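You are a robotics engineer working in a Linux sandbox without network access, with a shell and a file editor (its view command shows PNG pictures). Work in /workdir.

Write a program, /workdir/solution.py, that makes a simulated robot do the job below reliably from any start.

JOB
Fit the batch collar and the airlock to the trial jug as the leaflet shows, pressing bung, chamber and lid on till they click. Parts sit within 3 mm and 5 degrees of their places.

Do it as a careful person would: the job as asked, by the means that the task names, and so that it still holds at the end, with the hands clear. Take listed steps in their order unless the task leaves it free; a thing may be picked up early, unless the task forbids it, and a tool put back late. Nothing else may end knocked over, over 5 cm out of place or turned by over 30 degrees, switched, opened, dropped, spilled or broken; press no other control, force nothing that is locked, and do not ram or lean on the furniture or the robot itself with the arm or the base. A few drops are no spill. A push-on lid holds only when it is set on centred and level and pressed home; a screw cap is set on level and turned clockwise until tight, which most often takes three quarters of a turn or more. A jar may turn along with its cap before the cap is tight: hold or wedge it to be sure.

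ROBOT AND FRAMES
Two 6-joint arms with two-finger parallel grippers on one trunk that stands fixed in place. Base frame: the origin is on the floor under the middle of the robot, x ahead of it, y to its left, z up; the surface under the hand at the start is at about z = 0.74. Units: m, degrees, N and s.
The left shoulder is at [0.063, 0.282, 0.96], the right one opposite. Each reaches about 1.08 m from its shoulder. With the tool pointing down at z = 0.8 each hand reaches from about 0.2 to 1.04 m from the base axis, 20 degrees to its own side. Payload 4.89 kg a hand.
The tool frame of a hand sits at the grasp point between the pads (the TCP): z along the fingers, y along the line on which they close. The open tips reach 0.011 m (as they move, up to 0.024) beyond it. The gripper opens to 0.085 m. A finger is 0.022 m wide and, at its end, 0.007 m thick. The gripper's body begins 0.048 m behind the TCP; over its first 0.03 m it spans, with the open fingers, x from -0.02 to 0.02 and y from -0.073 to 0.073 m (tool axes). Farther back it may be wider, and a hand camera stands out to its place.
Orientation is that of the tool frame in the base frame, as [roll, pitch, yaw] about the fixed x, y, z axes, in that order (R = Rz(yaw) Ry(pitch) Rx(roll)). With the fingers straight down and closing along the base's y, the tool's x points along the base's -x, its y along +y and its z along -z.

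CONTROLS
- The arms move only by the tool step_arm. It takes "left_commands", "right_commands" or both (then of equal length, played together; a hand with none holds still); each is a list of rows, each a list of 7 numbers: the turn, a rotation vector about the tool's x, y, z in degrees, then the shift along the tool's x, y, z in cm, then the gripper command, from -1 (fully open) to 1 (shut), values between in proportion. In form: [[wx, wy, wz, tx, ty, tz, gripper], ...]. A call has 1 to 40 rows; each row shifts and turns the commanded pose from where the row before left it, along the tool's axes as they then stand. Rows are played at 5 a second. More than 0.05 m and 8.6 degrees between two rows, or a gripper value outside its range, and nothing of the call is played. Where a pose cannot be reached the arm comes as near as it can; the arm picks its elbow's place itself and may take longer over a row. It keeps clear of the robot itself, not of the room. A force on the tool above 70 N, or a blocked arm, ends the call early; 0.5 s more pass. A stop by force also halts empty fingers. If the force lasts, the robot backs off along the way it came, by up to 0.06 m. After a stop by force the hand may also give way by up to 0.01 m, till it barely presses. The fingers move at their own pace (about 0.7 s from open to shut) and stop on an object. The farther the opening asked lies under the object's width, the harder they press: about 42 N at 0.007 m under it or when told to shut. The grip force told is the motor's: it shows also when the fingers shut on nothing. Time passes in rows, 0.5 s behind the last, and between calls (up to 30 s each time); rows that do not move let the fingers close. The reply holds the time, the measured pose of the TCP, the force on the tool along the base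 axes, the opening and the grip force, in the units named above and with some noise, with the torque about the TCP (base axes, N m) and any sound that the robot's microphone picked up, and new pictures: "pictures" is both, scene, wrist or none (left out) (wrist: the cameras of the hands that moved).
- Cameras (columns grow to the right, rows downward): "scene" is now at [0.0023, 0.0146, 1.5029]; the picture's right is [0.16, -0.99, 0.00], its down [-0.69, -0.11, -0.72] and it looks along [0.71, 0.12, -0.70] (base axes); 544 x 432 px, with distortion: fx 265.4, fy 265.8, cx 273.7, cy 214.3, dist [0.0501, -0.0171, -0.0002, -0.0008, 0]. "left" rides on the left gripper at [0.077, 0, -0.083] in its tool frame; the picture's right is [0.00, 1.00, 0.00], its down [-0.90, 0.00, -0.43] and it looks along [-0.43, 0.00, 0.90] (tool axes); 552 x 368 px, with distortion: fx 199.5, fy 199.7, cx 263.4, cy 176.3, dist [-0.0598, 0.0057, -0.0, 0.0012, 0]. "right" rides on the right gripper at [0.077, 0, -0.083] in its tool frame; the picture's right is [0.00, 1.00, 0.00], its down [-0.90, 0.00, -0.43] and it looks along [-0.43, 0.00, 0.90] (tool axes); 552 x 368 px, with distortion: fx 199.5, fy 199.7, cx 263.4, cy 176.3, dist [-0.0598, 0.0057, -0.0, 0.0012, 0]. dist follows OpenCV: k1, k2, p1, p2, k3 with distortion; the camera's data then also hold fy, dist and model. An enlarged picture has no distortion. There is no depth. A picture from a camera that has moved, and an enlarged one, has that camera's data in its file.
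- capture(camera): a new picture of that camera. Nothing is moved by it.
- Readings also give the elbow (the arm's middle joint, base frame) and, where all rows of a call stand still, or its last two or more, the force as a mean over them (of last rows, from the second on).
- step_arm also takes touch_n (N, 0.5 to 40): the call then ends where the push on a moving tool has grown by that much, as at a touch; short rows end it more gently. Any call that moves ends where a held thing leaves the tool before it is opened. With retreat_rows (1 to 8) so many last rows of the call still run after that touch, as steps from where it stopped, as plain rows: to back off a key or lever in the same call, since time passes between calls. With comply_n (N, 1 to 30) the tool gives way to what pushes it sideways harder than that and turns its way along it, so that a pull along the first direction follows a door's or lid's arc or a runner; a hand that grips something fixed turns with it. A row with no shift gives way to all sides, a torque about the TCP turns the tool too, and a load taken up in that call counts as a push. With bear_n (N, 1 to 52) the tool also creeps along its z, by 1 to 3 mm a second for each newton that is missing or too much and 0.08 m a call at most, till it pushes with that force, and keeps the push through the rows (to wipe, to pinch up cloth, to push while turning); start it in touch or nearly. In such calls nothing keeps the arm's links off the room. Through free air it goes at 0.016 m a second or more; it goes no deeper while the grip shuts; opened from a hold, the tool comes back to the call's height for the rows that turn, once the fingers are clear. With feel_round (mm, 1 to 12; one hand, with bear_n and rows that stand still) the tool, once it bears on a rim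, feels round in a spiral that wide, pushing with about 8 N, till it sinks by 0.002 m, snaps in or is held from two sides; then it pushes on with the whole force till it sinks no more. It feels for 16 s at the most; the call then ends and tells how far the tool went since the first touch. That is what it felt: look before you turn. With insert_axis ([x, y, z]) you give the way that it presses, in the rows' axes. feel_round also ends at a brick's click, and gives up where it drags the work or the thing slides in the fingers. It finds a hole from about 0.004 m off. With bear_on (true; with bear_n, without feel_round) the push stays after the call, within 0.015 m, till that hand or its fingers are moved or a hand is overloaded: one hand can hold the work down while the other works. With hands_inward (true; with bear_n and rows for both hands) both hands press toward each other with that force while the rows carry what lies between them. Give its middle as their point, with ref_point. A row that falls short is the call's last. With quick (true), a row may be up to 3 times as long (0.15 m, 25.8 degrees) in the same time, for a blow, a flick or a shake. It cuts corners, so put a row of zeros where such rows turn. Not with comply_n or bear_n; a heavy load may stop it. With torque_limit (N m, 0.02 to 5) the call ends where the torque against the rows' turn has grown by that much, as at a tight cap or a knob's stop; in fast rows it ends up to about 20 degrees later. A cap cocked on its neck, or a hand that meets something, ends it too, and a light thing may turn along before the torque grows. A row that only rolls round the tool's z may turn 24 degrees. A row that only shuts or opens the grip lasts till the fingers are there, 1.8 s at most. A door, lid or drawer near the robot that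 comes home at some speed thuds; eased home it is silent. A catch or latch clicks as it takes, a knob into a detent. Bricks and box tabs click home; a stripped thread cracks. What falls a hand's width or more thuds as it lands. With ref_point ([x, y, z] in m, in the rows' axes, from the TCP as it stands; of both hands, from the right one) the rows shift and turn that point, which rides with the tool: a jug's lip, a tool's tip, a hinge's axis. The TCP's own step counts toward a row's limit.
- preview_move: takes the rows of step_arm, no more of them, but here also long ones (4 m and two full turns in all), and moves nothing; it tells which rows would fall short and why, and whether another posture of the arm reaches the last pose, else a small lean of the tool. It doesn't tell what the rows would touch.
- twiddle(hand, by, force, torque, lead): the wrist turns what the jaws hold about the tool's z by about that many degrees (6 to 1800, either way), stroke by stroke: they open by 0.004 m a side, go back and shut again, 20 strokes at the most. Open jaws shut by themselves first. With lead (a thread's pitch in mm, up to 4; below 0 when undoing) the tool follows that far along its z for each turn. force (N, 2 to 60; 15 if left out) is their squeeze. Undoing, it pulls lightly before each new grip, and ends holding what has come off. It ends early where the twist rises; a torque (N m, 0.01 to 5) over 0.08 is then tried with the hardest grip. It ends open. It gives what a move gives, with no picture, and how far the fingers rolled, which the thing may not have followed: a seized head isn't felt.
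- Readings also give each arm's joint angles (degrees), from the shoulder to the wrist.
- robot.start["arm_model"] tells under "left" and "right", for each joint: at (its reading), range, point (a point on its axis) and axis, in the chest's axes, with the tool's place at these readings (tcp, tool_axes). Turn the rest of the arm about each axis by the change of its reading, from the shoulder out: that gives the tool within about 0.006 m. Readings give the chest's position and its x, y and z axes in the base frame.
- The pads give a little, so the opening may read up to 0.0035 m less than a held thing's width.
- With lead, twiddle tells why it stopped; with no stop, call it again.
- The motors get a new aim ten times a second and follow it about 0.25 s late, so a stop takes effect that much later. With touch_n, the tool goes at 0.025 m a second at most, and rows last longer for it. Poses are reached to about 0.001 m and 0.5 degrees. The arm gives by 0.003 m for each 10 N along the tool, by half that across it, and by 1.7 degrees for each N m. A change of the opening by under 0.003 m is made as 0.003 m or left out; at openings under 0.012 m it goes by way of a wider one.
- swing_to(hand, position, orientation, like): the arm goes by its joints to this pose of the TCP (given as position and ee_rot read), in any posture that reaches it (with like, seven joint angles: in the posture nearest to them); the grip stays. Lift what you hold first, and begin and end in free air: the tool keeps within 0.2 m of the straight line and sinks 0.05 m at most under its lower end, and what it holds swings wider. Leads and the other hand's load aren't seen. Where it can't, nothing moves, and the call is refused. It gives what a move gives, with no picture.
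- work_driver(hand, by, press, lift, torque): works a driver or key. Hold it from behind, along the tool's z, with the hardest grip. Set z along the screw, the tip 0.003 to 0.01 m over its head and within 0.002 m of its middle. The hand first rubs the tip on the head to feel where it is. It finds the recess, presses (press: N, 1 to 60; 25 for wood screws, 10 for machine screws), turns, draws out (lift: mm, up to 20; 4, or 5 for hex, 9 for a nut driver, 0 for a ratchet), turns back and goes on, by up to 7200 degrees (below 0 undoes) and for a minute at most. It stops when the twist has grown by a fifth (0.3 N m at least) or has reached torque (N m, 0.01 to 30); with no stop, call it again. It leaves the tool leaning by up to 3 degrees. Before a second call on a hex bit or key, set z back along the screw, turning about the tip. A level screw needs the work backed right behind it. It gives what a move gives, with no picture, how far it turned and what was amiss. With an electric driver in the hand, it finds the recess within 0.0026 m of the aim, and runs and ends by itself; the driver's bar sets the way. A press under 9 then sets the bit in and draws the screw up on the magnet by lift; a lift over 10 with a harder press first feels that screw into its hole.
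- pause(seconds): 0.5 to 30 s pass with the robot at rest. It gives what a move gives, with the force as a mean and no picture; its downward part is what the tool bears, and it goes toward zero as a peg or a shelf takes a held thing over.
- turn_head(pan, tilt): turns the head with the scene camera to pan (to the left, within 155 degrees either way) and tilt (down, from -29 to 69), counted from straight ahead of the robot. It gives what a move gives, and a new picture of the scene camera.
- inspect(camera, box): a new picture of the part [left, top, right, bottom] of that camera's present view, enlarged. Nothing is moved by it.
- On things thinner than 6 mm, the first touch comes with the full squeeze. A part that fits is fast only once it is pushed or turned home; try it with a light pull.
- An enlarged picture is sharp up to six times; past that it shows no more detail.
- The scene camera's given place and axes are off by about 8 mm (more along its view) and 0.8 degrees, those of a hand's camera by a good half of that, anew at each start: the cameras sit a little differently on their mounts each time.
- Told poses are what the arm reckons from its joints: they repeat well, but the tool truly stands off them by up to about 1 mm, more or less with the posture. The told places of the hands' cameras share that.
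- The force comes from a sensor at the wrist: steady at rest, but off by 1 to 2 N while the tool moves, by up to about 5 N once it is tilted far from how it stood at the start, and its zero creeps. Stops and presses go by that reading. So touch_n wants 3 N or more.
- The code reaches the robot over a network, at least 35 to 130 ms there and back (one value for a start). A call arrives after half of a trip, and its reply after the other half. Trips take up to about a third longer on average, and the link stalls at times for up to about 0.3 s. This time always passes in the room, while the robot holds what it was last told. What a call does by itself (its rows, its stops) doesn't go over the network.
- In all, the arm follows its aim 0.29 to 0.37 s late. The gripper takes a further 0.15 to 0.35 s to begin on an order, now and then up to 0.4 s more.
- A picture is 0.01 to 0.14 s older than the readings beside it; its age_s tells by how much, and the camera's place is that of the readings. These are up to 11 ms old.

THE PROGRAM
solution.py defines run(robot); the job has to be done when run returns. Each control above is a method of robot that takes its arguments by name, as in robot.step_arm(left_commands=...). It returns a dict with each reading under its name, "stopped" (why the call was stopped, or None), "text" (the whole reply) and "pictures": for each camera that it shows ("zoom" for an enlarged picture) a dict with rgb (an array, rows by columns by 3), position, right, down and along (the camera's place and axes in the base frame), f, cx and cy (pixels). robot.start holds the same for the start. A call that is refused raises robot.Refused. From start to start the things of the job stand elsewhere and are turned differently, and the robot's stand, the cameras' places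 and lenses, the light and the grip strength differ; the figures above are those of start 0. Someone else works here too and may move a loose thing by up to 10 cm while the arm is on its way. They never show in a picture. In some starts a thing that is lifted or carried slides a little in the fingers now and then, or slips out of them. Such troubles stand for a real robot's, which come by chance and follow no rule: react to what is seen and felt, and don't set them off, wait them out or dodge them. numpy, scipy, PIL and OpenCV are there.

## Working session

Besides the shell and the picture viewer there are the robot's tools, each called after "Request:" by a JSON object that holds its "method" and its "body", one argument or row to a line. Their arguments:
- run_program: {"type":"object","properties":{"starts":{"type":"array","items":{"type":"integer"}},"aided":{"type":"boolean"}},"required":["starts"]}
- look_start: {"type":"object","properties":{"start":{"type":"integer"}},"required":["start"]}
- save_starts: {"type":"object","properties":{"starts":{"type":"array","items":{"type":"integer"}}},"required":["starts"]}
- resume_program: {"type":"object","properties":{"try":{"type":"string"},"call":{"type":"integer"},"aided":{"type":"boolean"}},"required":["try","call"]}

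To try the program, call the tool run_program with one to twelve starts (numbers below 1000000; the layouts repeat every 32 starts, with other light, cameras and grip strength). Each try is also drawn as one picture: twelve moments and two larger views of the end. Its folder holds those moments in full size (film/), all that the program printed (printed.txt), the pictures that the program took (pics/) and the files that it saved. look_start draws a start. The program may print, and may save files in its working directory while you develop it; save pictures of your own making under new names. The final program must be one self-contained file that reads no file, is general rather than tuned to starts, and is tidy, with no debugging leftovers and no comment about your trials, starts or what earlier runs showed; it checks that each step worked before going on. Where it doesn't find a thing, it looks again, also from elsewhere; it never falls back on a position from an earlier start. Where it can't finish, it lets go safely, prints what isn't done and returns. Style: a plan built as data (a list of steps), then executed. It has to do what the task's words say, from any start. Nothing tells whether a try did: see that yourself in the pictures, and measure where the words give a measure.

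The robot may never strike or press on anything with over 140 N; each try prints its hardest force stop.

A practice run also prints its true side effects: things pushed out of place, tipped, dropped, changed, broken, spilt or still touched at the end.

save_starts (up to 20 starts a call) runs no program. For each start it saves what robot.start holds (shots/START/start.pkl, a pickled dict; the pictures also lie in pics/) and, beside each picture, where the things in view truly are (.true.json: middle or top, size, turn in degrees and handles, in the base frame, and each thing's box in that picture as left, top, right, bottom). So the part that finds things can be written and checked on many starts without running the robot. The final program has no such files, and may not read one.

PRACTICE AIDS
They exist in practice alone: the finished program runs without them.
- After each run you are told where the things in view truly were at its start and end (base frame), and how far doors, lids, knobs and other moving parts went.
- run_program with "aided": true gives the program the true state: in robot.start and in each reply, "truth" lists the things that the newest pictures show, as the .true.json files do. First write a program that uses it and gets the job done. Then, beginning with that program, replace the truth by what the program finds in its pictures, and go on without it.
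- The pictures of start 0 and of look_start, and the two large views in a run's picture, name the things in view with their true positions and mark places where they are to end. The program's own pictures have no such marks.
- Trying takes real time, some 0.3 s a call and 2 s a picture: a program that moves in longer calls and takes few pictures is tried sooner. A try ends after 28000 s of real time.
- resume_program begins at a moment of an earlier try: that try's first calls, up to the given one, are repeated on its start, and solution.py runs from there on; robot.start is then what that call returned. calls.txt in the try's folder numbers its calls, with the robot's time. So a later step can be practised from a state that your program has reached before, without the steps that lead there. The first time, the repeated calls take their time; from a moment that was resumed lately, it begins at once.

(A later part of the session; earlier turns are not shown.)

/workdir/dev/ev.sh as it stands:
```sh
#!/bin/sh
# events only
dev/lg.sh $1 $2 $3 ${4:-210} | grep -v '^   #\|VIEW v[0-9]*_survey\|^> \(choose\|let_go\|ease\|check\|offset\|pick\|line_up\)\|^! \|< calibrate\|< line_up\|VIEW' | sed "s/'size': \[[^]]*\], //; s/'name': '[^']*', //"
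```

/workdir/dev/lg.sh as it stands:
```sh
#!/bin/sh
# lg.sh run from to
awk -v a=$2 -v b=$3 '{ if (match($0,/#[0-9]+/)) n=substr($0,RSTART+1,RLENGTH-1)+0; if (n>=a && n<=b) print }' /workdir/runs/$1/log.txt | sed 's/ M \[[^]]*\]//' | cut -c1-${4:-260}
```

```bash
cd /workdir; grep -n "fit  float bell" runs/018_start33/log.txt; awk '/> enter .* float bell/,/> fit  vented/' runs/018_start33/log.txt | sed 's/ M \[[^]]*\]//' | grep -v VIEW | cut -c1-220; echo; dev/ev.sh 018_start42 165 310 200 | grep -v "^> survey\|^> find\|tell_ends  \|^> lay"
```

```text
189:> fit  float bell
> enter  right float bell
   #130 t241.8 r n9 {'touch_n': 5} [0.786, -0.1011, 1.1395] [180.0, 12.4, -161.7] F [-0.1, -0.2, 0.2] o 0.0237 48.0  
   #131 t243.0 r n3 {'touch_n': 5} [0.7863, -0.1009, 1.1364] [180.0, 12.4, -161.7] F [0.2, -0.2, 0.5] o 0.0237 47.4  
   #132 t247.1 r n17 {'touch_n': 5} [0.7862, -0.1014, 1.1057] [180.0, 12.4, -161.7] F [-0.2, -0.1, 0.8] o 0.0237 47.5  
> line_up  right float bell 0.3078 0.001
< measure_held v26_sight T[ 0.7862 -0.1014  1.1057] 0.0237 float bell P[ 0.7901 -0.1003  1.0484][-0.008  0.001  1.   ] -> P[ 0.7903 -0.1003  1.0482][-0.006  0.004  1.   ] 0.8542 0.3s
< measure_stacked v26_sight airlock chamber P[ 0.7902 -0.1     0.981 ][0. 0. 1.] 0.012  -> P[ 0.7902 -0.1003  0.9809][-0.001  0.     1.   ] 0.6941 0.0s
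< line_up  -> True 0.3s
> ease  right [-0.4 -0.5  0.1]
> let_go  right
   #134 t248.9 r n2  [0.7862, -0.1014, 1.1057] [180.0, 12.4, -161.7] F [-0.1, 0.0, 1.1] o 0.0403 0.0  
   #135 t251.0 r n7  [0.7821, -0.1026, 1.1449] [180.0, 12.4, -161.7] F [0.2, 0.1, -0.2] o 0.0403 0.1  
> check  float bell
> offset  float bell
   #136 t252.2 r n3  [0.7697, -0.1078, 1.1868] [-179.8, 17.8, -160.3] F [-0.3, -0.3, 0.3] o 0.0403 0.1  
   #137 t253.9 r n2  [0.7698, -0.1077, 1.1867] [-179.8, 17.8, -160.3] F [-0.3, -0.3, 0.6] o 0.0851 0.1  
< measure_stacked v27_offset airlock chamber P[ 0.7901 -0.1003  0.981 ][0. 0. 1.] 0.012  -> P[ 0.79   -0.1002  0.9804][0.001 0.001 1.   ] 0.8129 0.0s
< measure_stacked v27_offset float bell P[ 0.7901 -0.1001  1.015 ][0. 0. 1.] 0.006 -> P[ 0.7865 -0.1006  1.015 ][ 0. -0.  1.] 0.4571 0.0s
< offset  -> [-0.0036 -0.0006 -0.    ] 0.1s
   TRUE [('bell', [0.787, -0.101, 1.037], 2, [1.015, 1.06]), ('jug', [0.79, -0.1, 0.86], 0, [0.74, 0.98])]
> fit  vented lid

< locate v43_find vented lid [ 0.845  -0.275   0.7465] 0.11  -> P[ 0.8458 -0.2725  0.74  ][0. 0. 1.] 0.0s
< hollowness v43_find vented lid P[ 0.8458 -0.2725  0.74  ][0. 0. 1.] -> -0.005656481 0.0s
< best_grasp  vented lid -> G(right lean12 hold0.008 roll-0 c0.7 ) 0.0s
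< locate v44_pick vented lid [ 0.8459 -0.2725  0.7465] 0.012 [0.0001 0.0001 1.    ] -> P[ 0.8461 -0.2718  0.74  ][ 0.004 -0.     1.   ] 0.0s
SETBACK the vented lid is not between the fingers
< locate v53_find vented lid [ 0.84   -0.3     0.7465] 0.11  -> P[ 0.8389 -0.2977  0.7402][-0. -0.  1.] 0.0s
< hollowness v53_find vented lid P[ 0.8389 -0.2977  0.7402][-0. -0.  1.] -> 0.59491706 0.0s
< best_grasp  vented lid -> G(right lean125 hold0.008 roll0 c2.0 lay[ 0.505  -0.2571  0.7713]) 0.8s
< locate v54_pick vented lid [ 0.8389 -0.2977  0.7467] 0.012 [ 0.0001  0.0002 -1.    ] -> P[ 0.8392 -0.2968  0.7527][-0.001  0.002 -1.   ] 0.0s
< locate v55_find vented lid [ 0.5194 -0.265   0.7605] 0.11  -> P[ 0.5213 -0.2718  0.761 ][-0.873  0.487  0.002] 0.0s
< locate v56_tell_ends vented lid [ 0.5156 -0.2686  0.7611] 0.012 [-0.8732  0.4873  0.0018] -> P[ 0.5222 -0.2713  0.7605][-0.871  0.491  0.001] 0.0s
< hollowness v56_tell_ends vented lid P[ 0.5222 -0.2713  0.7605][-0.871  0.491  0.001] -> -0.0020887852 0.0s
< best_grasp  vented lid -> G(right lean36 hold0.008 roll0 c1.1 ) 0.0s
< locate v57_pick vented lid [ 0.5165 -0.2681  0.7605] 0.012 [-0.8713  0.4907  0.0008] -> P[ 0.5225 -0.2719  0.7606][-0.874  0.486 -0.01 ] 0.0s
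< measure_held v58_sight T[ 0.6801 -0.151   1.1175] 0.0421 vented lid P[ 0.6901 -0.15    1.0965][0.    0.003 1.   ] -> P[ 0.6926 -0.1499  1.096 ][-0.057 -0.003  0.998] 0.6703 0.3s
< measure_stacked v58_sight airlock chamber P[ 0.6903 -0.1499  0.981 ][0. 0. 1.] 0.012  -> P[ 0.6906 -0.1501  0.9813][-0.002 -0.001  1.   ] 0.871 0.0s
< measure_held v59_sight T[ 0.6793 -0.151   1.1084] 0.0421 vented lid P[ 0.6907 -0.15    1.0863][-0.005  0.001  1.   ] -> P[ 0.6888 -0.1502  1.0869][0.042 0.003 0.999] 0.7053 0.3s
< measure_stacked v59_sight airlock chamber P[ 0.6904 -0.1502  0.981 ][0. 0. 1.] 0.012  -> P[ 0.6908 -0.1501  0.9808][-0.003 -0.001  1.   ] 0.8736 0.0s
< measure_held v60_sight T[ 0.6801 -0.1511  1.1073] 0.0421 vented lid P[ 0.6904 -0.1501  1.0863][ 0.    -0.003  1.   ] -> P[ 0.6943 -0.1498  1.0834][0.05  0.001 0.999] 0.8211 0.3s
< measure_stacked v60_sight airlock chamber P[ 0.6905 -0.1502  0.981 ][0. 0. 1.] 0.012  -> P[ 0.6911 -0.1502  0.9807][-0.003 -0.     1.   ] 0.8925 0.0s
< measure_held v61_sight T[ 0.6756 -0.1518  1.109 ] 0.0421 vented lid P[ 0.6908 -0.1504  1.0857][ 0.005 -0.003  1.   ] -> P[ 0.691  -0.1504  1.0857][ 0.003 -0.004  1.   ] 0.8041 0.3s
< measure_stacked v61_sight airlock chamber P[ 0.6908 -0.1502  0.981 ][0. 0. 1.] 0.012  -> P[ 0.6911 -0.15    0.9807][-0.002 -0.001  1.   ] 0.8776 0.0s
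> enter  right vented lid
SETBACK the vented lid did not go in
< measure_held v62_sight T[ 0.682  -0.1628  1.1198] 0.0421 vented lid P[ 0.6913 -0.1504  1.0965][0.003 0.004 1.   ] -> P[ 0.6892 -0.1537  1.099 ][0.    0.004 1.   ] 0.6813 0.3s
< measure_stacked v62_sight airlock chamber P[ 0.6909 -0.15    0.981 ][0. 0. 1.] 0.012  -> P[ 0.6912 -0.1498  0.981 ][-0.004 -0.001  1.   ] 0.7971 0.0s
< measure_held v63_sight T[ 0.6844 -0.1591  1.1064] 0.0421 vented lid P[ 0.6916 -0.1498  1.0857][-0.001 -0.004  1.   ] -> P[ 0.6934 -0.1471  1.0847][-0.018 -0.026  0.999] 0.7527 0.3s
< measure_stacked v63_sight airlock chamber P[ 0.6907 -0.1499  0.981 ][0. 0. 1.] 0.012  -> P[ 0.6909 -0.1497  0.981 ][-0.002 -0.003  1.   ] 0.7172 0.0s
< measure_held v64_sight T[ 0.6814 -0.1616  1.1083] 0.0421 vented lid P[ 0.69   -0.1502  1.0862][-0.002  0.001  1.   ] -> P[ 0.6899 -0.1501  1.0861][0.001 0.004 1.   ] 0.7684 0.3s
< measure_stacked v64_sight airlock chamber P[ 0.6907 -0.15    0.981 ][0. 0. 1.] 0.012  -> P[ 0.6908 -0.1496  0.9807][-0.003 -0.002  1.   ] 0.8438 0.0s
> enter  right vented lid
SETBACK the vented lid did not go in
SETBACK the vented lid sat badly in the fingers
< locate v65_find vented lid [ 0.5178 -0.2693  0.756 ] 0.11  -> P[ 0.5232 -0.2697  0.761 ][-0.868  0.497  0.002] 0.0s
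< locate v66_tell_ends vented lid [ 0.5175 -0.2665  0.7611] 0.012 [-0.8679  0.4967  0.0023] -> P[ 0.5235 -0.2693  0.7604][-0.867  0.499  0.002] 0.0s
< hollowness v66_tell_ends vented lid P[ 0.5235 -0.2693  0.7604][-0.867  0.499  0.002] -> 0.005461931 0.0s
< best_grasp  vented lid -> G(right lean-55 hold0.0065 roll0 c2.5 lay[ 0.8721 -0.2701  0.7625]) 0.1s
< locate v67_pick vented lid [ 0.5179 -0.266   0.7604] 0.012 [-0.8669  0.4985  0.0016] -> P[ 0.5237 -0.2695  0.761 ][-0.869  0.494  0.001] 0.0s
< locate v68_find vented lid [ 0.871  -0.2606  0.7553] 0.11  -> P[ 0.871  -0.261   0.7401][-0. -0.  1.] 0.0s
< hollowness v68_find vented lid P[ 0.871  -0.261   0.7401][-0. -0.  1.] -> 0.7225523 0.0s
< best_grasp  vented lid -> G(right lean125 hold0.008 roll0 c2.1 lay[ 0.505  -0.2571  0.7713]) 0.8s
< locate v69_pick vented lid [ 0.871  -0.261   0.7466] 0.012 [ 0.  0. -1.] -> P[ 0.8712 -0.2611  0.7526][-0.     0.002 -1.   ] 0.0s
< locate v70_find vented lid [ 0.5201 -0.2661  0.761 ] 0.11  -> P[ 0.525  -0.267   0.7611][-0.859  0.511  0.002] 0.0s
< locate v71_tell_ends vented lid [ 0.5194 -0.2637  0.7611] 0.012 [-0.8595  0.5111  0.0019] -> P[ 0.5258 -0.2668  0.7604][-0.861  0.508  0.002] 0.0s
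< hollowness v71_tell_ends vented lid P[ 0.5258 -0.2668  0.7604][-0.861  0.508  0.002] -> -0.041314006 0.0s
< best_grasp  vented lid -> G(right lean-55 hold0.0065 roll0 c2.5 lay[ 0.8721 -0.2701  0.7625]) 0.1s
< locate v72_pick vented lid [ 0.5202 -0.2635  0.7604] 0.012 [-0.8613  0.5081  0.002 ] -> P[ 0.5257 -0.2667  0.761 ][-0.862  0.507  0.004] 0.0s
< locate v73_find vented lid [ 0.8702 -0.2605  0.7538] 0.11  -> P[ 0.8697 -0.2606  0.7401][-0. -0.  1.] 0.0s
< hollowness v73_find vented lid P[ 0.8697 -0.2606  0.7401][-0. -0.  1.] -> 0.72428966 0.0s
< best_grasp  vented lid -> G(right lean125 hold0.008 roll0 c2.1 lay[ 0.505  -0.2571  0.7713]) 0.8s
< locate v74_pick vented lid [ 0.8697 -0.2606  0.7466] 0.012 [ 0.0001  0.     -1.    ] -> P[ 0.87   -0.2608  0.7525][-0.001  0.002 -1.   ] 0.0s
SETBACK the vented lid could not be brought into reach
< locate v75_find vented lid [ 0.5198 -0.2664  0.7605] 0.11  -> P[ 0.5233 -0.2688  0.761 ][-0.866  0.5    0.002] 0.0s
< locate v76_tell_ends vented lid [ 0.5177 -0.2656  0.761 ] 0.012 [-0.8662  0.4996  0.002 ] -> P[ 0.5242 -0.2688  0.7606][-0.865  0.501  0.001] 0.0s
< hollowness v76_tell_ends vented lid P[ 0.5242 -0.2688  0.7606][-0.865  0.501  0.001] -> 0.05666113 0.0s
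< best_grasp  vented lid -> G(right lean-55 hold0.0065 roll0 c2.5 lay[ 0.8721 -0.2701  0.7625]) 0.1s
< locate v77_pick vented lid [ 0.5186 -0.2656  0.7606] 0.012 [-0.8654  0.501   0.0008] -> P[ 0.524  -0.2689  0.7609][-0.868  0.496  0.002] 0.0s
```

```bash
cd /workdir && wc -l src/* && cat src/01* src/02* src/03*
```

```text
  170 src/01_shapes.py
  287 src/02_vision.py
  165 src/03_measure.py
  195 src/04_bench.py
  163 src/05_arm.py
  163 src/06_rig.py
  191 src/07_grasps.py
  374 src/08_skills.py
   24 src/09_plan.py
 1732 total
"""Fit the batch collar and the airlock to the trial jug, in the leaflet's order."""
from contextlib import suppress
from dataclasses import dataclass, field, replace

import cv2
import numpy as np
from scipy import ndimage
from scipy.optimize import least_squares
from scipy.spatial.transform import Rotation

# ---------------------------------------------------------------- geometry

UP = np.array([0.0, 0.0, 1.0])
TABLE = 0.74
HANDS = ("left", "right")


class Setback(Exception):
    """An attempt did not work out; the step may be tried again."""


class Stuck(Exception):
    """The job cannot go on."""


def unit(v):
    return v / np.maximum(np.linalg.norm(v, axis=-1, keepdims=True), 1e-12)


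def dot(a, b):
    return (a * b).sum(-1)


def turn(vector):
    return Rotation.from_rotvec(vector).as_matrix()


def heading(degrees):
    return np.array([np.cos(np.radians(degrees)), np.sin(np.radians(degrees)), 0.0])


def angle_between(a, b):
    return np.degrees(np.arccos(np.clip(a @ b, -1, 1)))


def turn_onto(a, b):
    """The least rotation that takes direction a to direction b."""
    return turn(unit(np.cross(a, b)) * np.radians(angle_between(a, b)))


def across(axis):
    """Two unit vectors square to an axis and to each other."""
    first = unit(np.cross(axis, np.eye(3)[np.argmin(np.abs(axis))]))
    return first, np.cross(axis, first)


def lattice(low, high, step):
    axes = [np.arange(a, b + step / 2, step) for a, b in zip(low, high)]
    return np.stack(np.meshgrid(*axes, indexing="ij"), -1).astype(np.float32)


def pointing(yaw, tilt):
    """Tool axes: fingers down, leant toward the heading yaw by tilt, closing level."""
    return turn(UP * np.radians(yaw)) @ turn([0, -np.radians(tilt), 0]) @ np.diag([-1.0, 1, -1])


@dataclass
class Pose:
    """The place and the axes of a tool."""
    at: np.ndarray
    axes: np.ndarray

    def point(self, local):
        return self.at + np.asarray(local) @ self.axes.T

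    def shifted(self, by):
        return Pose(self.at + by, self.axes)

    def carrying(self, local):
        return Pose(self.point(local.at), self.axes @ local.axes)


@dataclass
class Place:
    """Where a round thing is: the middle of its lower end, and its axis from there."""
    foot: np.ndarray
    axis: np.ndarray

    def point(self, height):
        return self.foot + height * self.axis

    def within(self, pose):
        return Place((self.foot - pose.at) @ pose.axes, self.axis @ pose.axes)

    def carried_by(self, pose):
        return Place(pose.point(self.foot), pose.axes @ self.axis)

    def ring(self, radius, height, count=64):
        a, b = across(self.axis)
        angles = np.linspace(0, 2 * np.pi, count, endpoint=False)[:, None]
        return self.point(height) + radius * (np.cos(angles) * a + np.sin(angles) * b)


@dataclass(frozen=True)
class Shape:
    """A round thing as convex pieces, each a list of (radius, height) from its lower end."""
    name: str
    pieces: tuple

    @property
    def height(self):
        return max(h for piece in self.pieces for _, h in piece)

    @property
    def radius(self):
        return max(r for piece in self.pieces for r, _ in piece)

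    @property
    def face(self):
        """The radius of its upper end."""
        return self.pieces[0][-1][0]

    def width(self, height):
        return 2 * max(np.interp(height, *np.transpose(piece)[::-1], left=0, right=0)
                       for piece in self.pieces)

    def middle(self, place):
        return place.point(self.height / 2)

    def reversed(self, place):
        return Place(place.point(self.height), -place.axis)

    def clouds(self, place):
        return [np.vstack([place.ring(r, h) for r, h in piece]) for piece in self.pieces]

    def resting(self, xy, axis):
        """Its place on the table with its middle over xy."""
        place = Place(np.array([xy[0], xy[1], 0.0]) - axis * self.height / 2, axis)
        lowest = min(cloud[:, 2].min() for cloud in self.clouds(place))
        return Place(place.foot + (TABLE - lowest) * UP, axis)


def shape(name, *pieces_mm):
    return Shape(name, tuple(tuple((r / 1000, h / 1000) for r, h in p) for p in pieces_mm))


COLLAR = shape("batch collar", [(23.4, 0), (23.8, 0.5), (23.8, 17.5), (23.4, 18)])
BUNG = shape("drilled bung", [(12.5, 0), (13.4, 1.3), (17, 31), (16.35, 32)])
CHAMBER = shape("airlock chamber", [(7.8, 16.7), (17.8, 25.8), (17.8, 95)],
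                [(3.6, 0), (4.55, 1), (4.55, 20)])
BELL = shape("float bell", [(12, 0), (12, 43), (11, 44)])
LID = shape("vented lid", [(21, 0), (21, 12), (19.7, 13)])
JUG = shape("trial jug", [(57, 0), (57, 150), (48, 172), (37, 190), (25, 204), (25, 210)],
            [(19, 210), (19, 240)])
PARTS = (COLLAR, BUNG, CHAMBER, BELL, LID)

FLANGE = shape("flange", [(24.8, 207.3), (24.8, 210)])
NECK_RADIUS, BUNG_FACE, BUNG_HOLE, CHAMBER_BORE = 0.019, 0.0165, 0.0064, 0.0156
FILL_LINE, STEM_HOLD, BUNG_SQUASH = 0.0567, 0.004, 0.145
LEAFLET_WIDTH, LEAFLET_DEPTHS, LEAFLET_HEIGHTS = 0.42, (0, 0.153, 0.193), (0, 0.265, 0)

PAD_WIDTH, PAD_LENGTH, PAD_RUBBER, PAD_CORNER = 0.022, 0.0375, 0.0015, 0.005
FULL_OPENING = 0.0852
CAMERA_MOUNT = Pose(np.array([0.077, 0, -0.083]),
                    Rotation.from_euler("xyz", [-25.5, 0, 90], degrees=True).as_matrix())


def tip_reach(opening):
    """How far the finger tips stand beyond the TCP; the links swing them out as they shut."""
    return np.sqrt(0.0571 ** 2 - (opening / 2 - 0.0053) ** 2) - 0.0323


# ---------------------------------------------------------------- pictures

class Camera:
    """A camera's place, axes (right, down, along) and lens."""

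    def __init__(self, pose, picture, size):
        self.pose, self.size = pose, size
        self.focal = np.array([picture["f"], picture.get("fy", picture["f"])])
        self.centre = np.array([picture["cx"], picture["cy"]])
        self.dist = picture.get("dist")

    def project(self, points):
        local = (np.asarray(points) - self.pose.at) @ self.pose.axes
        xy = local[..., :2] / np.maximum(local[..., 2:], 1e-4)
        if self.dist is not None:
            k1, k2, p1, p2, k3 = self.dist
            x, y = xy[..., 0], xy[..., 1]
            r2 = np.minimum(x * x + y * y, 5.0)
            gain = 1 + r2 * (k1 + r2 * (k2 + r2 * k3))
            xy = np.stack([x * gain + 2 * p1 * x * y + p2 * (r2 + 2 * x * x),
                           y * gain + p1 * (r2 + 2 * y * y) + 2 * p2 * x * y], -1)
        return xy * self.focal + self.centre

    def rays(self, pixels):
        """The directions in which these pixels look."""
        xy = ((pixels - self.centre) / self.focal).reshape(-1, 1, 2)
        if self.dist is not None:
            xy = cv2.undistortPoints(xy, np.eye(3), np.array(self.dist, float))
        return unit(np.insert(xy.reshape(pixels.shape), 2, 1, axis=-1)) @ self.pose.axes.T

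    def shows(self, pixels, border=0):
        return ((pixels >= border) & (pixels <= np.array(self.size) - 1 - border)).all(-1)

    def scale(self, point):
        """Pixels to a metre at that point."""
        return self.focal[0] / max((point - self.pose.at) @ self.pose.axes[:, 2], 1e-3)


def corrected(pose, offset):
    return pose.carrying(Pose(offset[:3], turn(offset[3:])))


def ramp(value, low, high):
    return np.clip((value - low) / (high - low), 0, 1)


def sample(image, pixels):
    return cv2.remap(image.astype(np.float32, copy=False), pixels.astype(np.float32), None,
                     cv2.INTER_LINEAR, borderMode=cv2.BORDER_REPLICATE)


class View(Camera):
    """A picture, its colours told relative to the table top's."""

    def __init__(self, pose, picture, table_tint=None):
        super().__init__(pose, picture, picture["rgb"].shape[1::-1])
        self.hidden = np.zeros(self.size[::-1], bool)
        self.rgb = cv2.GaussianBlur(picture["rgb"].astype(np.float32), (0, 0), 0.8)
        log = np.log(self.rgb + 6)
        self.light, self.pale = log[..., 1], log.min(-1)
        tint = np.stack([log[..., 0] - log[..., 1], log[..., 2] - log[..., 1]], -1)
        self.table_tint = self.teal_of(tint) if table_tint is None else table_tint
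        self.red, self.blue = np.moveaxis((tint - self.table_tint).astype(np.float32), -1, 0)

    def teal_of(self, tint):
        teal = ((np.abs(tint[..., 0] + 0.55) < 0.33) & (np.abs(tint[..., 1] - 0.07) < 0.18)
                & (self.light > 3.7))
        return np.median(tint[teal], 0) if teal.any() else np.array([-0.42, 0.08])

    def table(self):
        return (np.abs(self.red) < 0.11) & (np.abs(self.blue) < 0.075) & (self.light > 3.3) & ~self.hidden

    def hide(self, centres, radii):
        """Mark the pixels behind these balls as showing nothing of the bench."""
        offsets = centres - self.pose.at
        rays = self.rays(lattice([0, 0], self.size, 4).swapaxes(0, 1))
        behind = (rays @ offsets.T > np.sqrt(np.maximum(dot(offsets, offsets) - radii ** 2, 0))).any(-1)
        self.hidden |= cv2.resize(behind.astype(np.uint8), self.size) > 0

    def likeness(self, thing):
        """For each pixel, from 0 to 1, how much its colour is that thing's."""
        red, blue = self.red - 0.42, self.blue + 0.085
        strength, hue = np.hypot(red, blue), np.degrees(np.arctan2(blue, red))
        if thing is BELL:
            tinted = ramp(self.blue, 0.05, 0.12) * ramp(self.red, 0.3, 0.15) * ramp(self.light, 3, 3.4)
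            glare = (self.rgb[..., 2] > 220) & (self.red < 0.27)
            core = ndimage.binary_opening(tinted > 0.5, iterations=2)
            glare = ndimage.binary_propagation(glare & ndimage.binary_dilation(core, iterations=4), mask=glare)
            return np.maximum(tinted, glare)
        if thing is CHAMBER:
            table = self.table()
            level = np.median(self.light[table]) if table.any() else self.light.mean()
< truncated lines 313-374 >
...t cloud], 1))
    return Edges.joined(found)


def circle(camera, place, radius, height, outward=0, upward=0, near=-1.0):
    """The edges of a circle round an axis whose outside lies outward or upward of it.

    Only that arc is kept which faces the camera by more than near, from -1 to 1.
    """
    points = place.ring(radius, height, int(np.clip(radius * 3000, 24, 72)))
    out, pixels = unit(points - place.point(height)), camera.project(points)
    normals = unit(np.roll(pixels, -1, 0) - np.roll(pixels, 1, 0))[:, ::-1] * [1, -1]
    outside = camera.project(points + 0.001 * (outward * out + upward * place.axis)) - pixels
    edges = Edges(points, normals * np.sign((outside * normals).sum(1))[:, None])
    return edges.only(out @ sideways(camera, place) >= near)


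def sideways(camera, place):
    """The direction from an axis to a camera."""
    to_camera = camera.pose.at - place.foot
    return unit(to_camera - (to_camera @ place.axis) * place.axis)


def find_edges(view, inside, edges, reach):
    """Along each normal, the pixel where the inside ends, and how plain that edge is."""
    pixels = view.project(edges.points)
    steps = np.arange(-reach - 3, reach + 3.01, 0.5)
    lines = pixels[:, None] + steps[None, :, None] * edges.normals[:, None]
    within, colour = edges.read(inside, lines), sample(view.rgb, lines)
    fall = (within[:, :-12] - within[:, 12:] + within[:, 3:-9] - within[:, 9:-3]) / 2
    change = np.linalg.norm(np.sqrt(colour[:, 4:-8]) - np.sqrt(colour[:, 8:-4]), axis=-1)
    score = (np.maximum(fall, 0) + 0.02) * np.sqrt(change) * (1 - 0.4 * (steps[6:-6] / reach) ** 2)
    best = score.argmax(1)
    rows = np.arange(len(best))
    window = colour[rows[:, None], best[:, None] + np.arange(13)]
    inner, outer = window[:, :2].mean(1, keepdims=True), window[:, -2:].mean(1, keepdims=True)
    share = ((window - outer) * (inner - outer)).sum(-1) / (((inner - outer) ** 2).sum(-1) + 1e-6)
    offset = steps[best + 6] + np.clip(share, 0, 1).sum(1) * 0.5 - 3.25
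    found = pixels + offset[:, None] * edges.normals
    return found, ramp(score[rows, best], 0.03, 0.3) * view.shows(found, 3)


def fit_edges(view, inside, model, spread, reach):
    """Fit a model's values, zero give or take spread, to the edges in a picture.

    model(values) gives its edges and a function from other values to their pixels.
    Returns the values and the share of the edges that the picture bears out.
    """
    values = np.zeros(len(spread))
    for span in (reach, reach, max(reach / 2, 3), max(reach / 4, 3), 3, 3):
        edges, pixels_at = model(values)
        if len(edges.points) < 8:
            return values, 0.0
        found, weight = find_edges(view, inside, edges, np.ceil(span))
        for _ in range(5):
            pixels = pixels_at(values)
            miss = ((found - pixels) * edges.normals).sum(1)
            slope = np.column_stack([((pixels_at(values + 0.01 * step) - pixels) * edges.normals).sum(1)
                                     for step in np.diag(spread)]) / 0.01
            trust = weight / (1 + (2.2 * miss / span) ** 2) ** 2 / max(1.5, span / 5) ** 2
            values = values + spread * np.linalg.solve(
                slope.T @ (trust[:, None] * slope) + np.eye(len(spread)),
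                slope.T @ (trust * miss) - values / spread)
    seen = view.shows(pixels, 3)
    return values, ((np.abs(miss) < 1.8) & (weight > 0.3)).sum() / max(seen.sum(), len(seen) / 2)


def moved(place, pivot, frame, values):
    """A place shifted, and turned about a pivot, along the axes of a frame."""
    rotation = turn(frame @ values[3:])
    return Place(pivot + frame @ values[:3] + rotation @ (place.foot - pivot), rotation @ place.axis)


def fit_place(view, inside, edges_of, place, pivot, frame, spread, reach):
    """The place near the given one where edges_of(place) meets the picture's edges."""
    def model(values):
        edges = edges_of(moved(place, pivot, frame, values))
        arms = (edges.points - pivot - frame @ values[:3]) @ turn(frame @ values[3:])
        return edges, lambda v: view.project(pivot + frame @ v[:3] + arms @ turn(frame @ v[3:]).T)

    spread = np.concatenate([spread[:3], np.radians(spread[3:])])
    values, quality = fit_edges(view, inside, model, spread, max(3, reach * view.scale(pivot)))
    return moved(place, pivot, frame, values), quality


def seek_place(view, inside, edges_of, place, pivot, frame, spans):
    """The place that meets the edges best within spans: along the frame's axes, and about its y."""
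    edges, best = edges_of(place), (-np.inf, None)
    if len(edges.points) < 8:
        return place
    spans, steps = np.array(spans, float), np.array([0.001, 0.001, 0.001, 2.0])
    counts = np.round(spans / steps)
    step = max(2.0, 0.0009 * view.scale(pivot)) * edges.normals[:, None]
    shifts = lattice(-counts[:3], counts[:3], 1).reshape(-1, 3) * steps[:3]
    for tilt in np.arange(-counts[3], counts[3] + 1) * steps[3]:
        points = pivot + (edges.points - pivot) @ turn(frame[:, 1] * np.radians(tilt)).T
        pixels = view.project(points[:, None] + shifts @ frame.T)
        fall = np.clip(edges.read(inside, pixels - step) - edges.read(inside, pixels + step), -0.1, 0.4)
        score = (fall.mean(0) - 0.03 * ((shifts / np.maximum(spans[:3], 0.001)) ** 2).sum(1)
                 - 0.03 * (tilt / max(spans[3], 1)) ** 2)
        if score.max() > best[0]:
            best = score.max(), np.r_[shifts[score.argmax()], 0, np.radians(tilt), 0]
    return moved(place, pivot, frame, best[1])


def silhouette(camera, clouds, shrink=1):
    mask = np.zeros((camera.size[1] // shrink, camera.size[0] // shrink), np.uint8)
    for cloud in clouds:
        corners = np.clip((hull_of(camera, cloud)[1] + 0.5) / shrink - 0.5, -4000, 4000)
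        cv2.fillConvexPoly(mask, np.round(corners * 8).astype(np.int32), 1, shift=3)
    return mask


def best_shift(inside, mask, rim, reach, shrink):
    """The shift in pixels that fills a mask best and leaves its rim empty, and that contrast."""
    small = cv2.resize(inside, mask.shape[::-1], interpolation=cv2.INTER_AREA)
    rim, reach = max(1, round(rim / shrink)), max(1, round(reach / shrink))
    border = cv2.dilate(mask, np.ones((2 * rim + 1, 2 * rim + 1))) - mask
    if not mask.any() or not border.any():
        return np.zeros(2), 0.0
    left, top, width, height = cv2.boundingRect(mask + border)
    kernel = (mask / mask.sum() - border / border.sum())[top:top + height, left:left + width]
    padded = np.pad(small, reach)[top:top + height + 2 * reach, left:left + width + 2 * reach]
    _, contrast, _, at = cv2.minMaxLoc(cv2.matchTemplate(padded, kernel.astype(np.float32),
                                                         cv2.TM_CCORR))
    return (np.array(at) - reach) * shrink, contrast


def level_shift(camera, point, pixels):
    """The level shift of a point that moves it by so many pixels."""
    ray = camera.rays(camera.project(point) + pixels)
    return camera.pose.at + ray * (point - camera.pose.at)[2] / min(ray[2], -0.05) - point


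# ---------------------------------------------------------------- measuring

def pad_cloud(side, opening):
    """The corners of a finger's rubber pad, in the tool frame."""
    tip, arc = tip_reach(opening), np.linspace(0, np.pi / 2, 7)
    corner = np.column_stack([PAD_WIDTH / 2 - PAD_CORNER * (1 - np.cos(arc)),
                              tip - PAD_CORNER * (1 - np.sin(arc))])
    half = np.vstack([corner, [PAD_WIDTH / 2, tip - PAD_LENGTH]])
    face = np.vstack([half, half * [-1, 1]])
    return np.vstack([np.insert(face, 1, side * (opening / 2 + depth), axis=1)
                      for depth in (0, PAD_RUBBER)])


def calibrate(picture, table_tint):
    """Where a hand's camera truly sits in the tool frame, by a picture of the open fingers."""
    view = View(CAMERA_MOUNT, picture, table_tint)
    finger = (0.5 * ramp(view.red, 0.1, 0.3) - np.minimum(view.light, 4.9)).astype(np.float32)
    pads = [pad_cloud(side, FULL_OPENING) for side in (-1, 1)]

    def pad_edges(pad):
        edges = outline(view, [pad], 2.5)
        return edges.only(edges.points[:, 2] > pad[:, 2].min() + 0.004)

    def pixels_at(points, offset):
        return Camera(corrected(CAMERA_MOUNT, offset), picture, view.size).project(points)

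    shifts = np.stack(np.meshgrid(*[np.arange(-50, 51, 2.0)] * 2), -1).reshape(-1, 1, 2)
    points, targets = [], []
    for pad in pads:
        edges = pad_edges(pad)
        pixels = view.project(edges.points) + shifts
        fall = sample(finger, pixels - 3 * edges.normals) - sample(finger, pixels + 3 * edges.normals)
        points.append(edges.points)
        targets.append(pixels[np.clip(fall, -0.5, 0.5).mean(1).argmax()])
    points, targets = np.vstack(points), np.vstack(targets)
    rough = least_squares(lambda v: (pixels_at(points, np.r_[v, 0, 0, 0]) - targets).ravel(),
                          np.zeros(3), x_scale=0.001).x
    rough = np.r_[rough, 0, 0, 0]

    def model(values):
        view.pose = corrected(CAMERA_MOUNT, rough + values)
        edges = Edges.joined([pad_edges(pad) for pad in pads])
        return edges, lambda v: pixels_at(edges.points, rough + v)

    values, quality = fit_edges(view, [finger], model, np.array([0.003] * 3 + [0.008] * 3), 8)
    return corrected(CAMERA_MOUNT, rough + values), quality


def filled(likeness):
    return np.maximum(likeness, ndimage.binary_fill_holes(likeness > 0.5)).astype(np.float32)


def lying_axes(part):
    dip = np.radians(-6.9 if part is BUNG else 0)
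    return [np.cos(dip) * heading(yaw) - np.sin(dip) * UP for yaw in range(0, 360, 15)]


def resting_axes(part):
    """The ways a part may rest on the table that differ in their outline."""
    lying = lying_axes(part)
    return {CHAMBER: lying + [-UP], BUNG: [UP, -UP] + lying}.get(part, [UP] + lying[:12])


def locate(view, part, near, reach, axes):
    """The place of a part that rests within reach of a point, near one of these axes, or None."""
    inside, scale = filled(view.likeness(part)), view.scale(near)
    shrink = int(np.clip(scale / 1200, 1, 4))

    def matched(place, span):
        mask = silhouette(view, part.clouds(place), shrink)
        shift, contrast = best_shift(inside, mask, 0.004 * scale, span * scale, shrink)
        return contrast, Place(place.foot + level_shift(view, part.middle(place), shift), place.axis)

    rough = sorted((matched(part.resting(near, axis), reach) for axis in axes),
                   key=lambda match: -match[0])
    best, best_quality = None, 0.68
    for contrast, place in rough[:4]:
        if contrast < max(0.3, rough[0][0] - 0.15):
            break
        place = matched(place, 0.005)[1]
        swing = 8 if abs(place.axis[2]) < 0.5 else 0.1
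        place, quality = fit_place(view, [inside], lambda p: outline(view, part.clouds(p)), place,
                                   part.middle(place), np.eye(3),
                                   [0.004, 0.004, 0.0007, 0.3, 0.3, swing], 0.004)
        if quality > best_quality:
            best, best_quality = place, quality
    return best


def hollowness(view, part, place):
    """How much darker than its rim the middle of a part's upper end is."""
    rim, within = (np.log(sample(view.rgb.sum(-1), view.project(place.ring(radius, part.height))[None]) + 10)
                   for radius in (part.radius - 0.0018, part.radius - 0.0045))
    return np.median(rim - within)


def fill_line(view, place):
    return Edges.joined([circle(view, place, CHAMBER.radius, FILL_LINE + side * 0.0004, upward=-side, near=0.35)
                         for side in (-1, 1)])


def measure_held(view, tool, opening, part, place):
    """The place of a part that the fingers hold near the given one, and how plainly it shows."""
    closing, squash = tool.axes[:, 1], BUNG_SQUASH * (part is BUNG and opening < 0.031)
    pads = [tool.point(pad_cloud(side, opening)) for side in (-1, 1)]

    def edges_of(place):
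        def squashed(points):
            return points - squash * np.outer((points - place.foot) @ closing, closing)

        sides = outline(view, [squashed(cloud) for cloud in part.clouds(place)]).clear_of(view, pads, 3)
        if part is CHAMBER:
            mark = fill_line(view, place)
        else:
            mark = circle(view, place, part.face, part.height, 1)
            sides = sides.only((sides.points - place.foot) @ place.axis < part.height - 0.002)
        return Edges.joined([sides, Edges(squashed(mark.points), mark.normals, 1)])

    def fitted(inside):
        pivot = place.point(np.clip((tool.point([0, 0, 0.012]) - place.foot) @ place.axis, 0, part.height))
        found = seek_place(view, inside, edges_of, place, pivot, tool.axes, [0.014, 0, 0.014, 22])
        return fit_place(view, inside, edges_of, found, pivot, tool.axes,
                         [0.002, 0.0007, 0.002, 0.3, 3, 0.3], 0.0015)

    if part is CHAMBER:
        milky = np.median(view.pale[silhouette(view, part.clouds(place)) > 0])
        return fitted([-2 * np.abs(view.pale - milky), 2 * view.pale])
    through_wall = 5 * np.minimum(view.blue - view.red / 4, 0.05) * (part is BELL)
    colour = filled(view.likeness(part)) + through_wall
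    lit, shaded = fitted([colour, view.pale]), fitted([colour, -view.pale])
    return lit if lit[1] + 0.1 > shaded[1] else shaded


def marks(view, thing, place):
    """The edges by which a thing of the jug's stack is known from above."""
    if thing is JUG:
        rim = outline(view, FLANGE.clouds(place))
        rim = rim.only((rim.points - place.foot) @ sideways(view, place) > -0.006)
        return Edges.joined([rim, circle(view, place, NECK_RADIUS, FLANGE.height, -1, near=0.2)])
    if thing is BUNG:
        return Edges.joined([circle(view, place, BUNG_FACE, BUNG.height, 1),
                             circle(view, place, BUNG_HOLE, BUNG.height, -1)])
    if thing is CHAMBER:
        return Edges.joined([circle(view, place, CHAMBER.radius, CHAMBER.height, 1),
                             circle(view, place, CHAMBER_BORE, CHAMBER.height, -1), fill_line(view, place)])
    if thing is BELL:
        return circle(view, place, BELL.radius - 0.0003, BELL.height - 0.0003, 1)
    return outline(view, thing.clouds(place))


def measure_stacked(view, thing, place, reach, screens=()):
    """The place of an upright thing within reach of the given one, and how plainly it shows."""
    def edges_of(place):
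        return marks(view, thing, place).clear_of(view, screens, 5)

    if thing in (JUG, CHAMBER):
        inside = 2 * view.pale
    else:
        inside = view.likeness(thing) * (view.light - 3 if thing is BUNG else 1)
    inside, pivot = [inside], place.point(thing.height)
    place = seek_place(view, inside, edges_of, place, pivot, np.eye(3), [reach, reach, 0, 0])
    return fit_place(view, inside, edges_of, place, pivot, np.eye(3),
                     [0.002, 0.002, 0.0006, 0.3, 0.3, 0.01], 0.0012)
```

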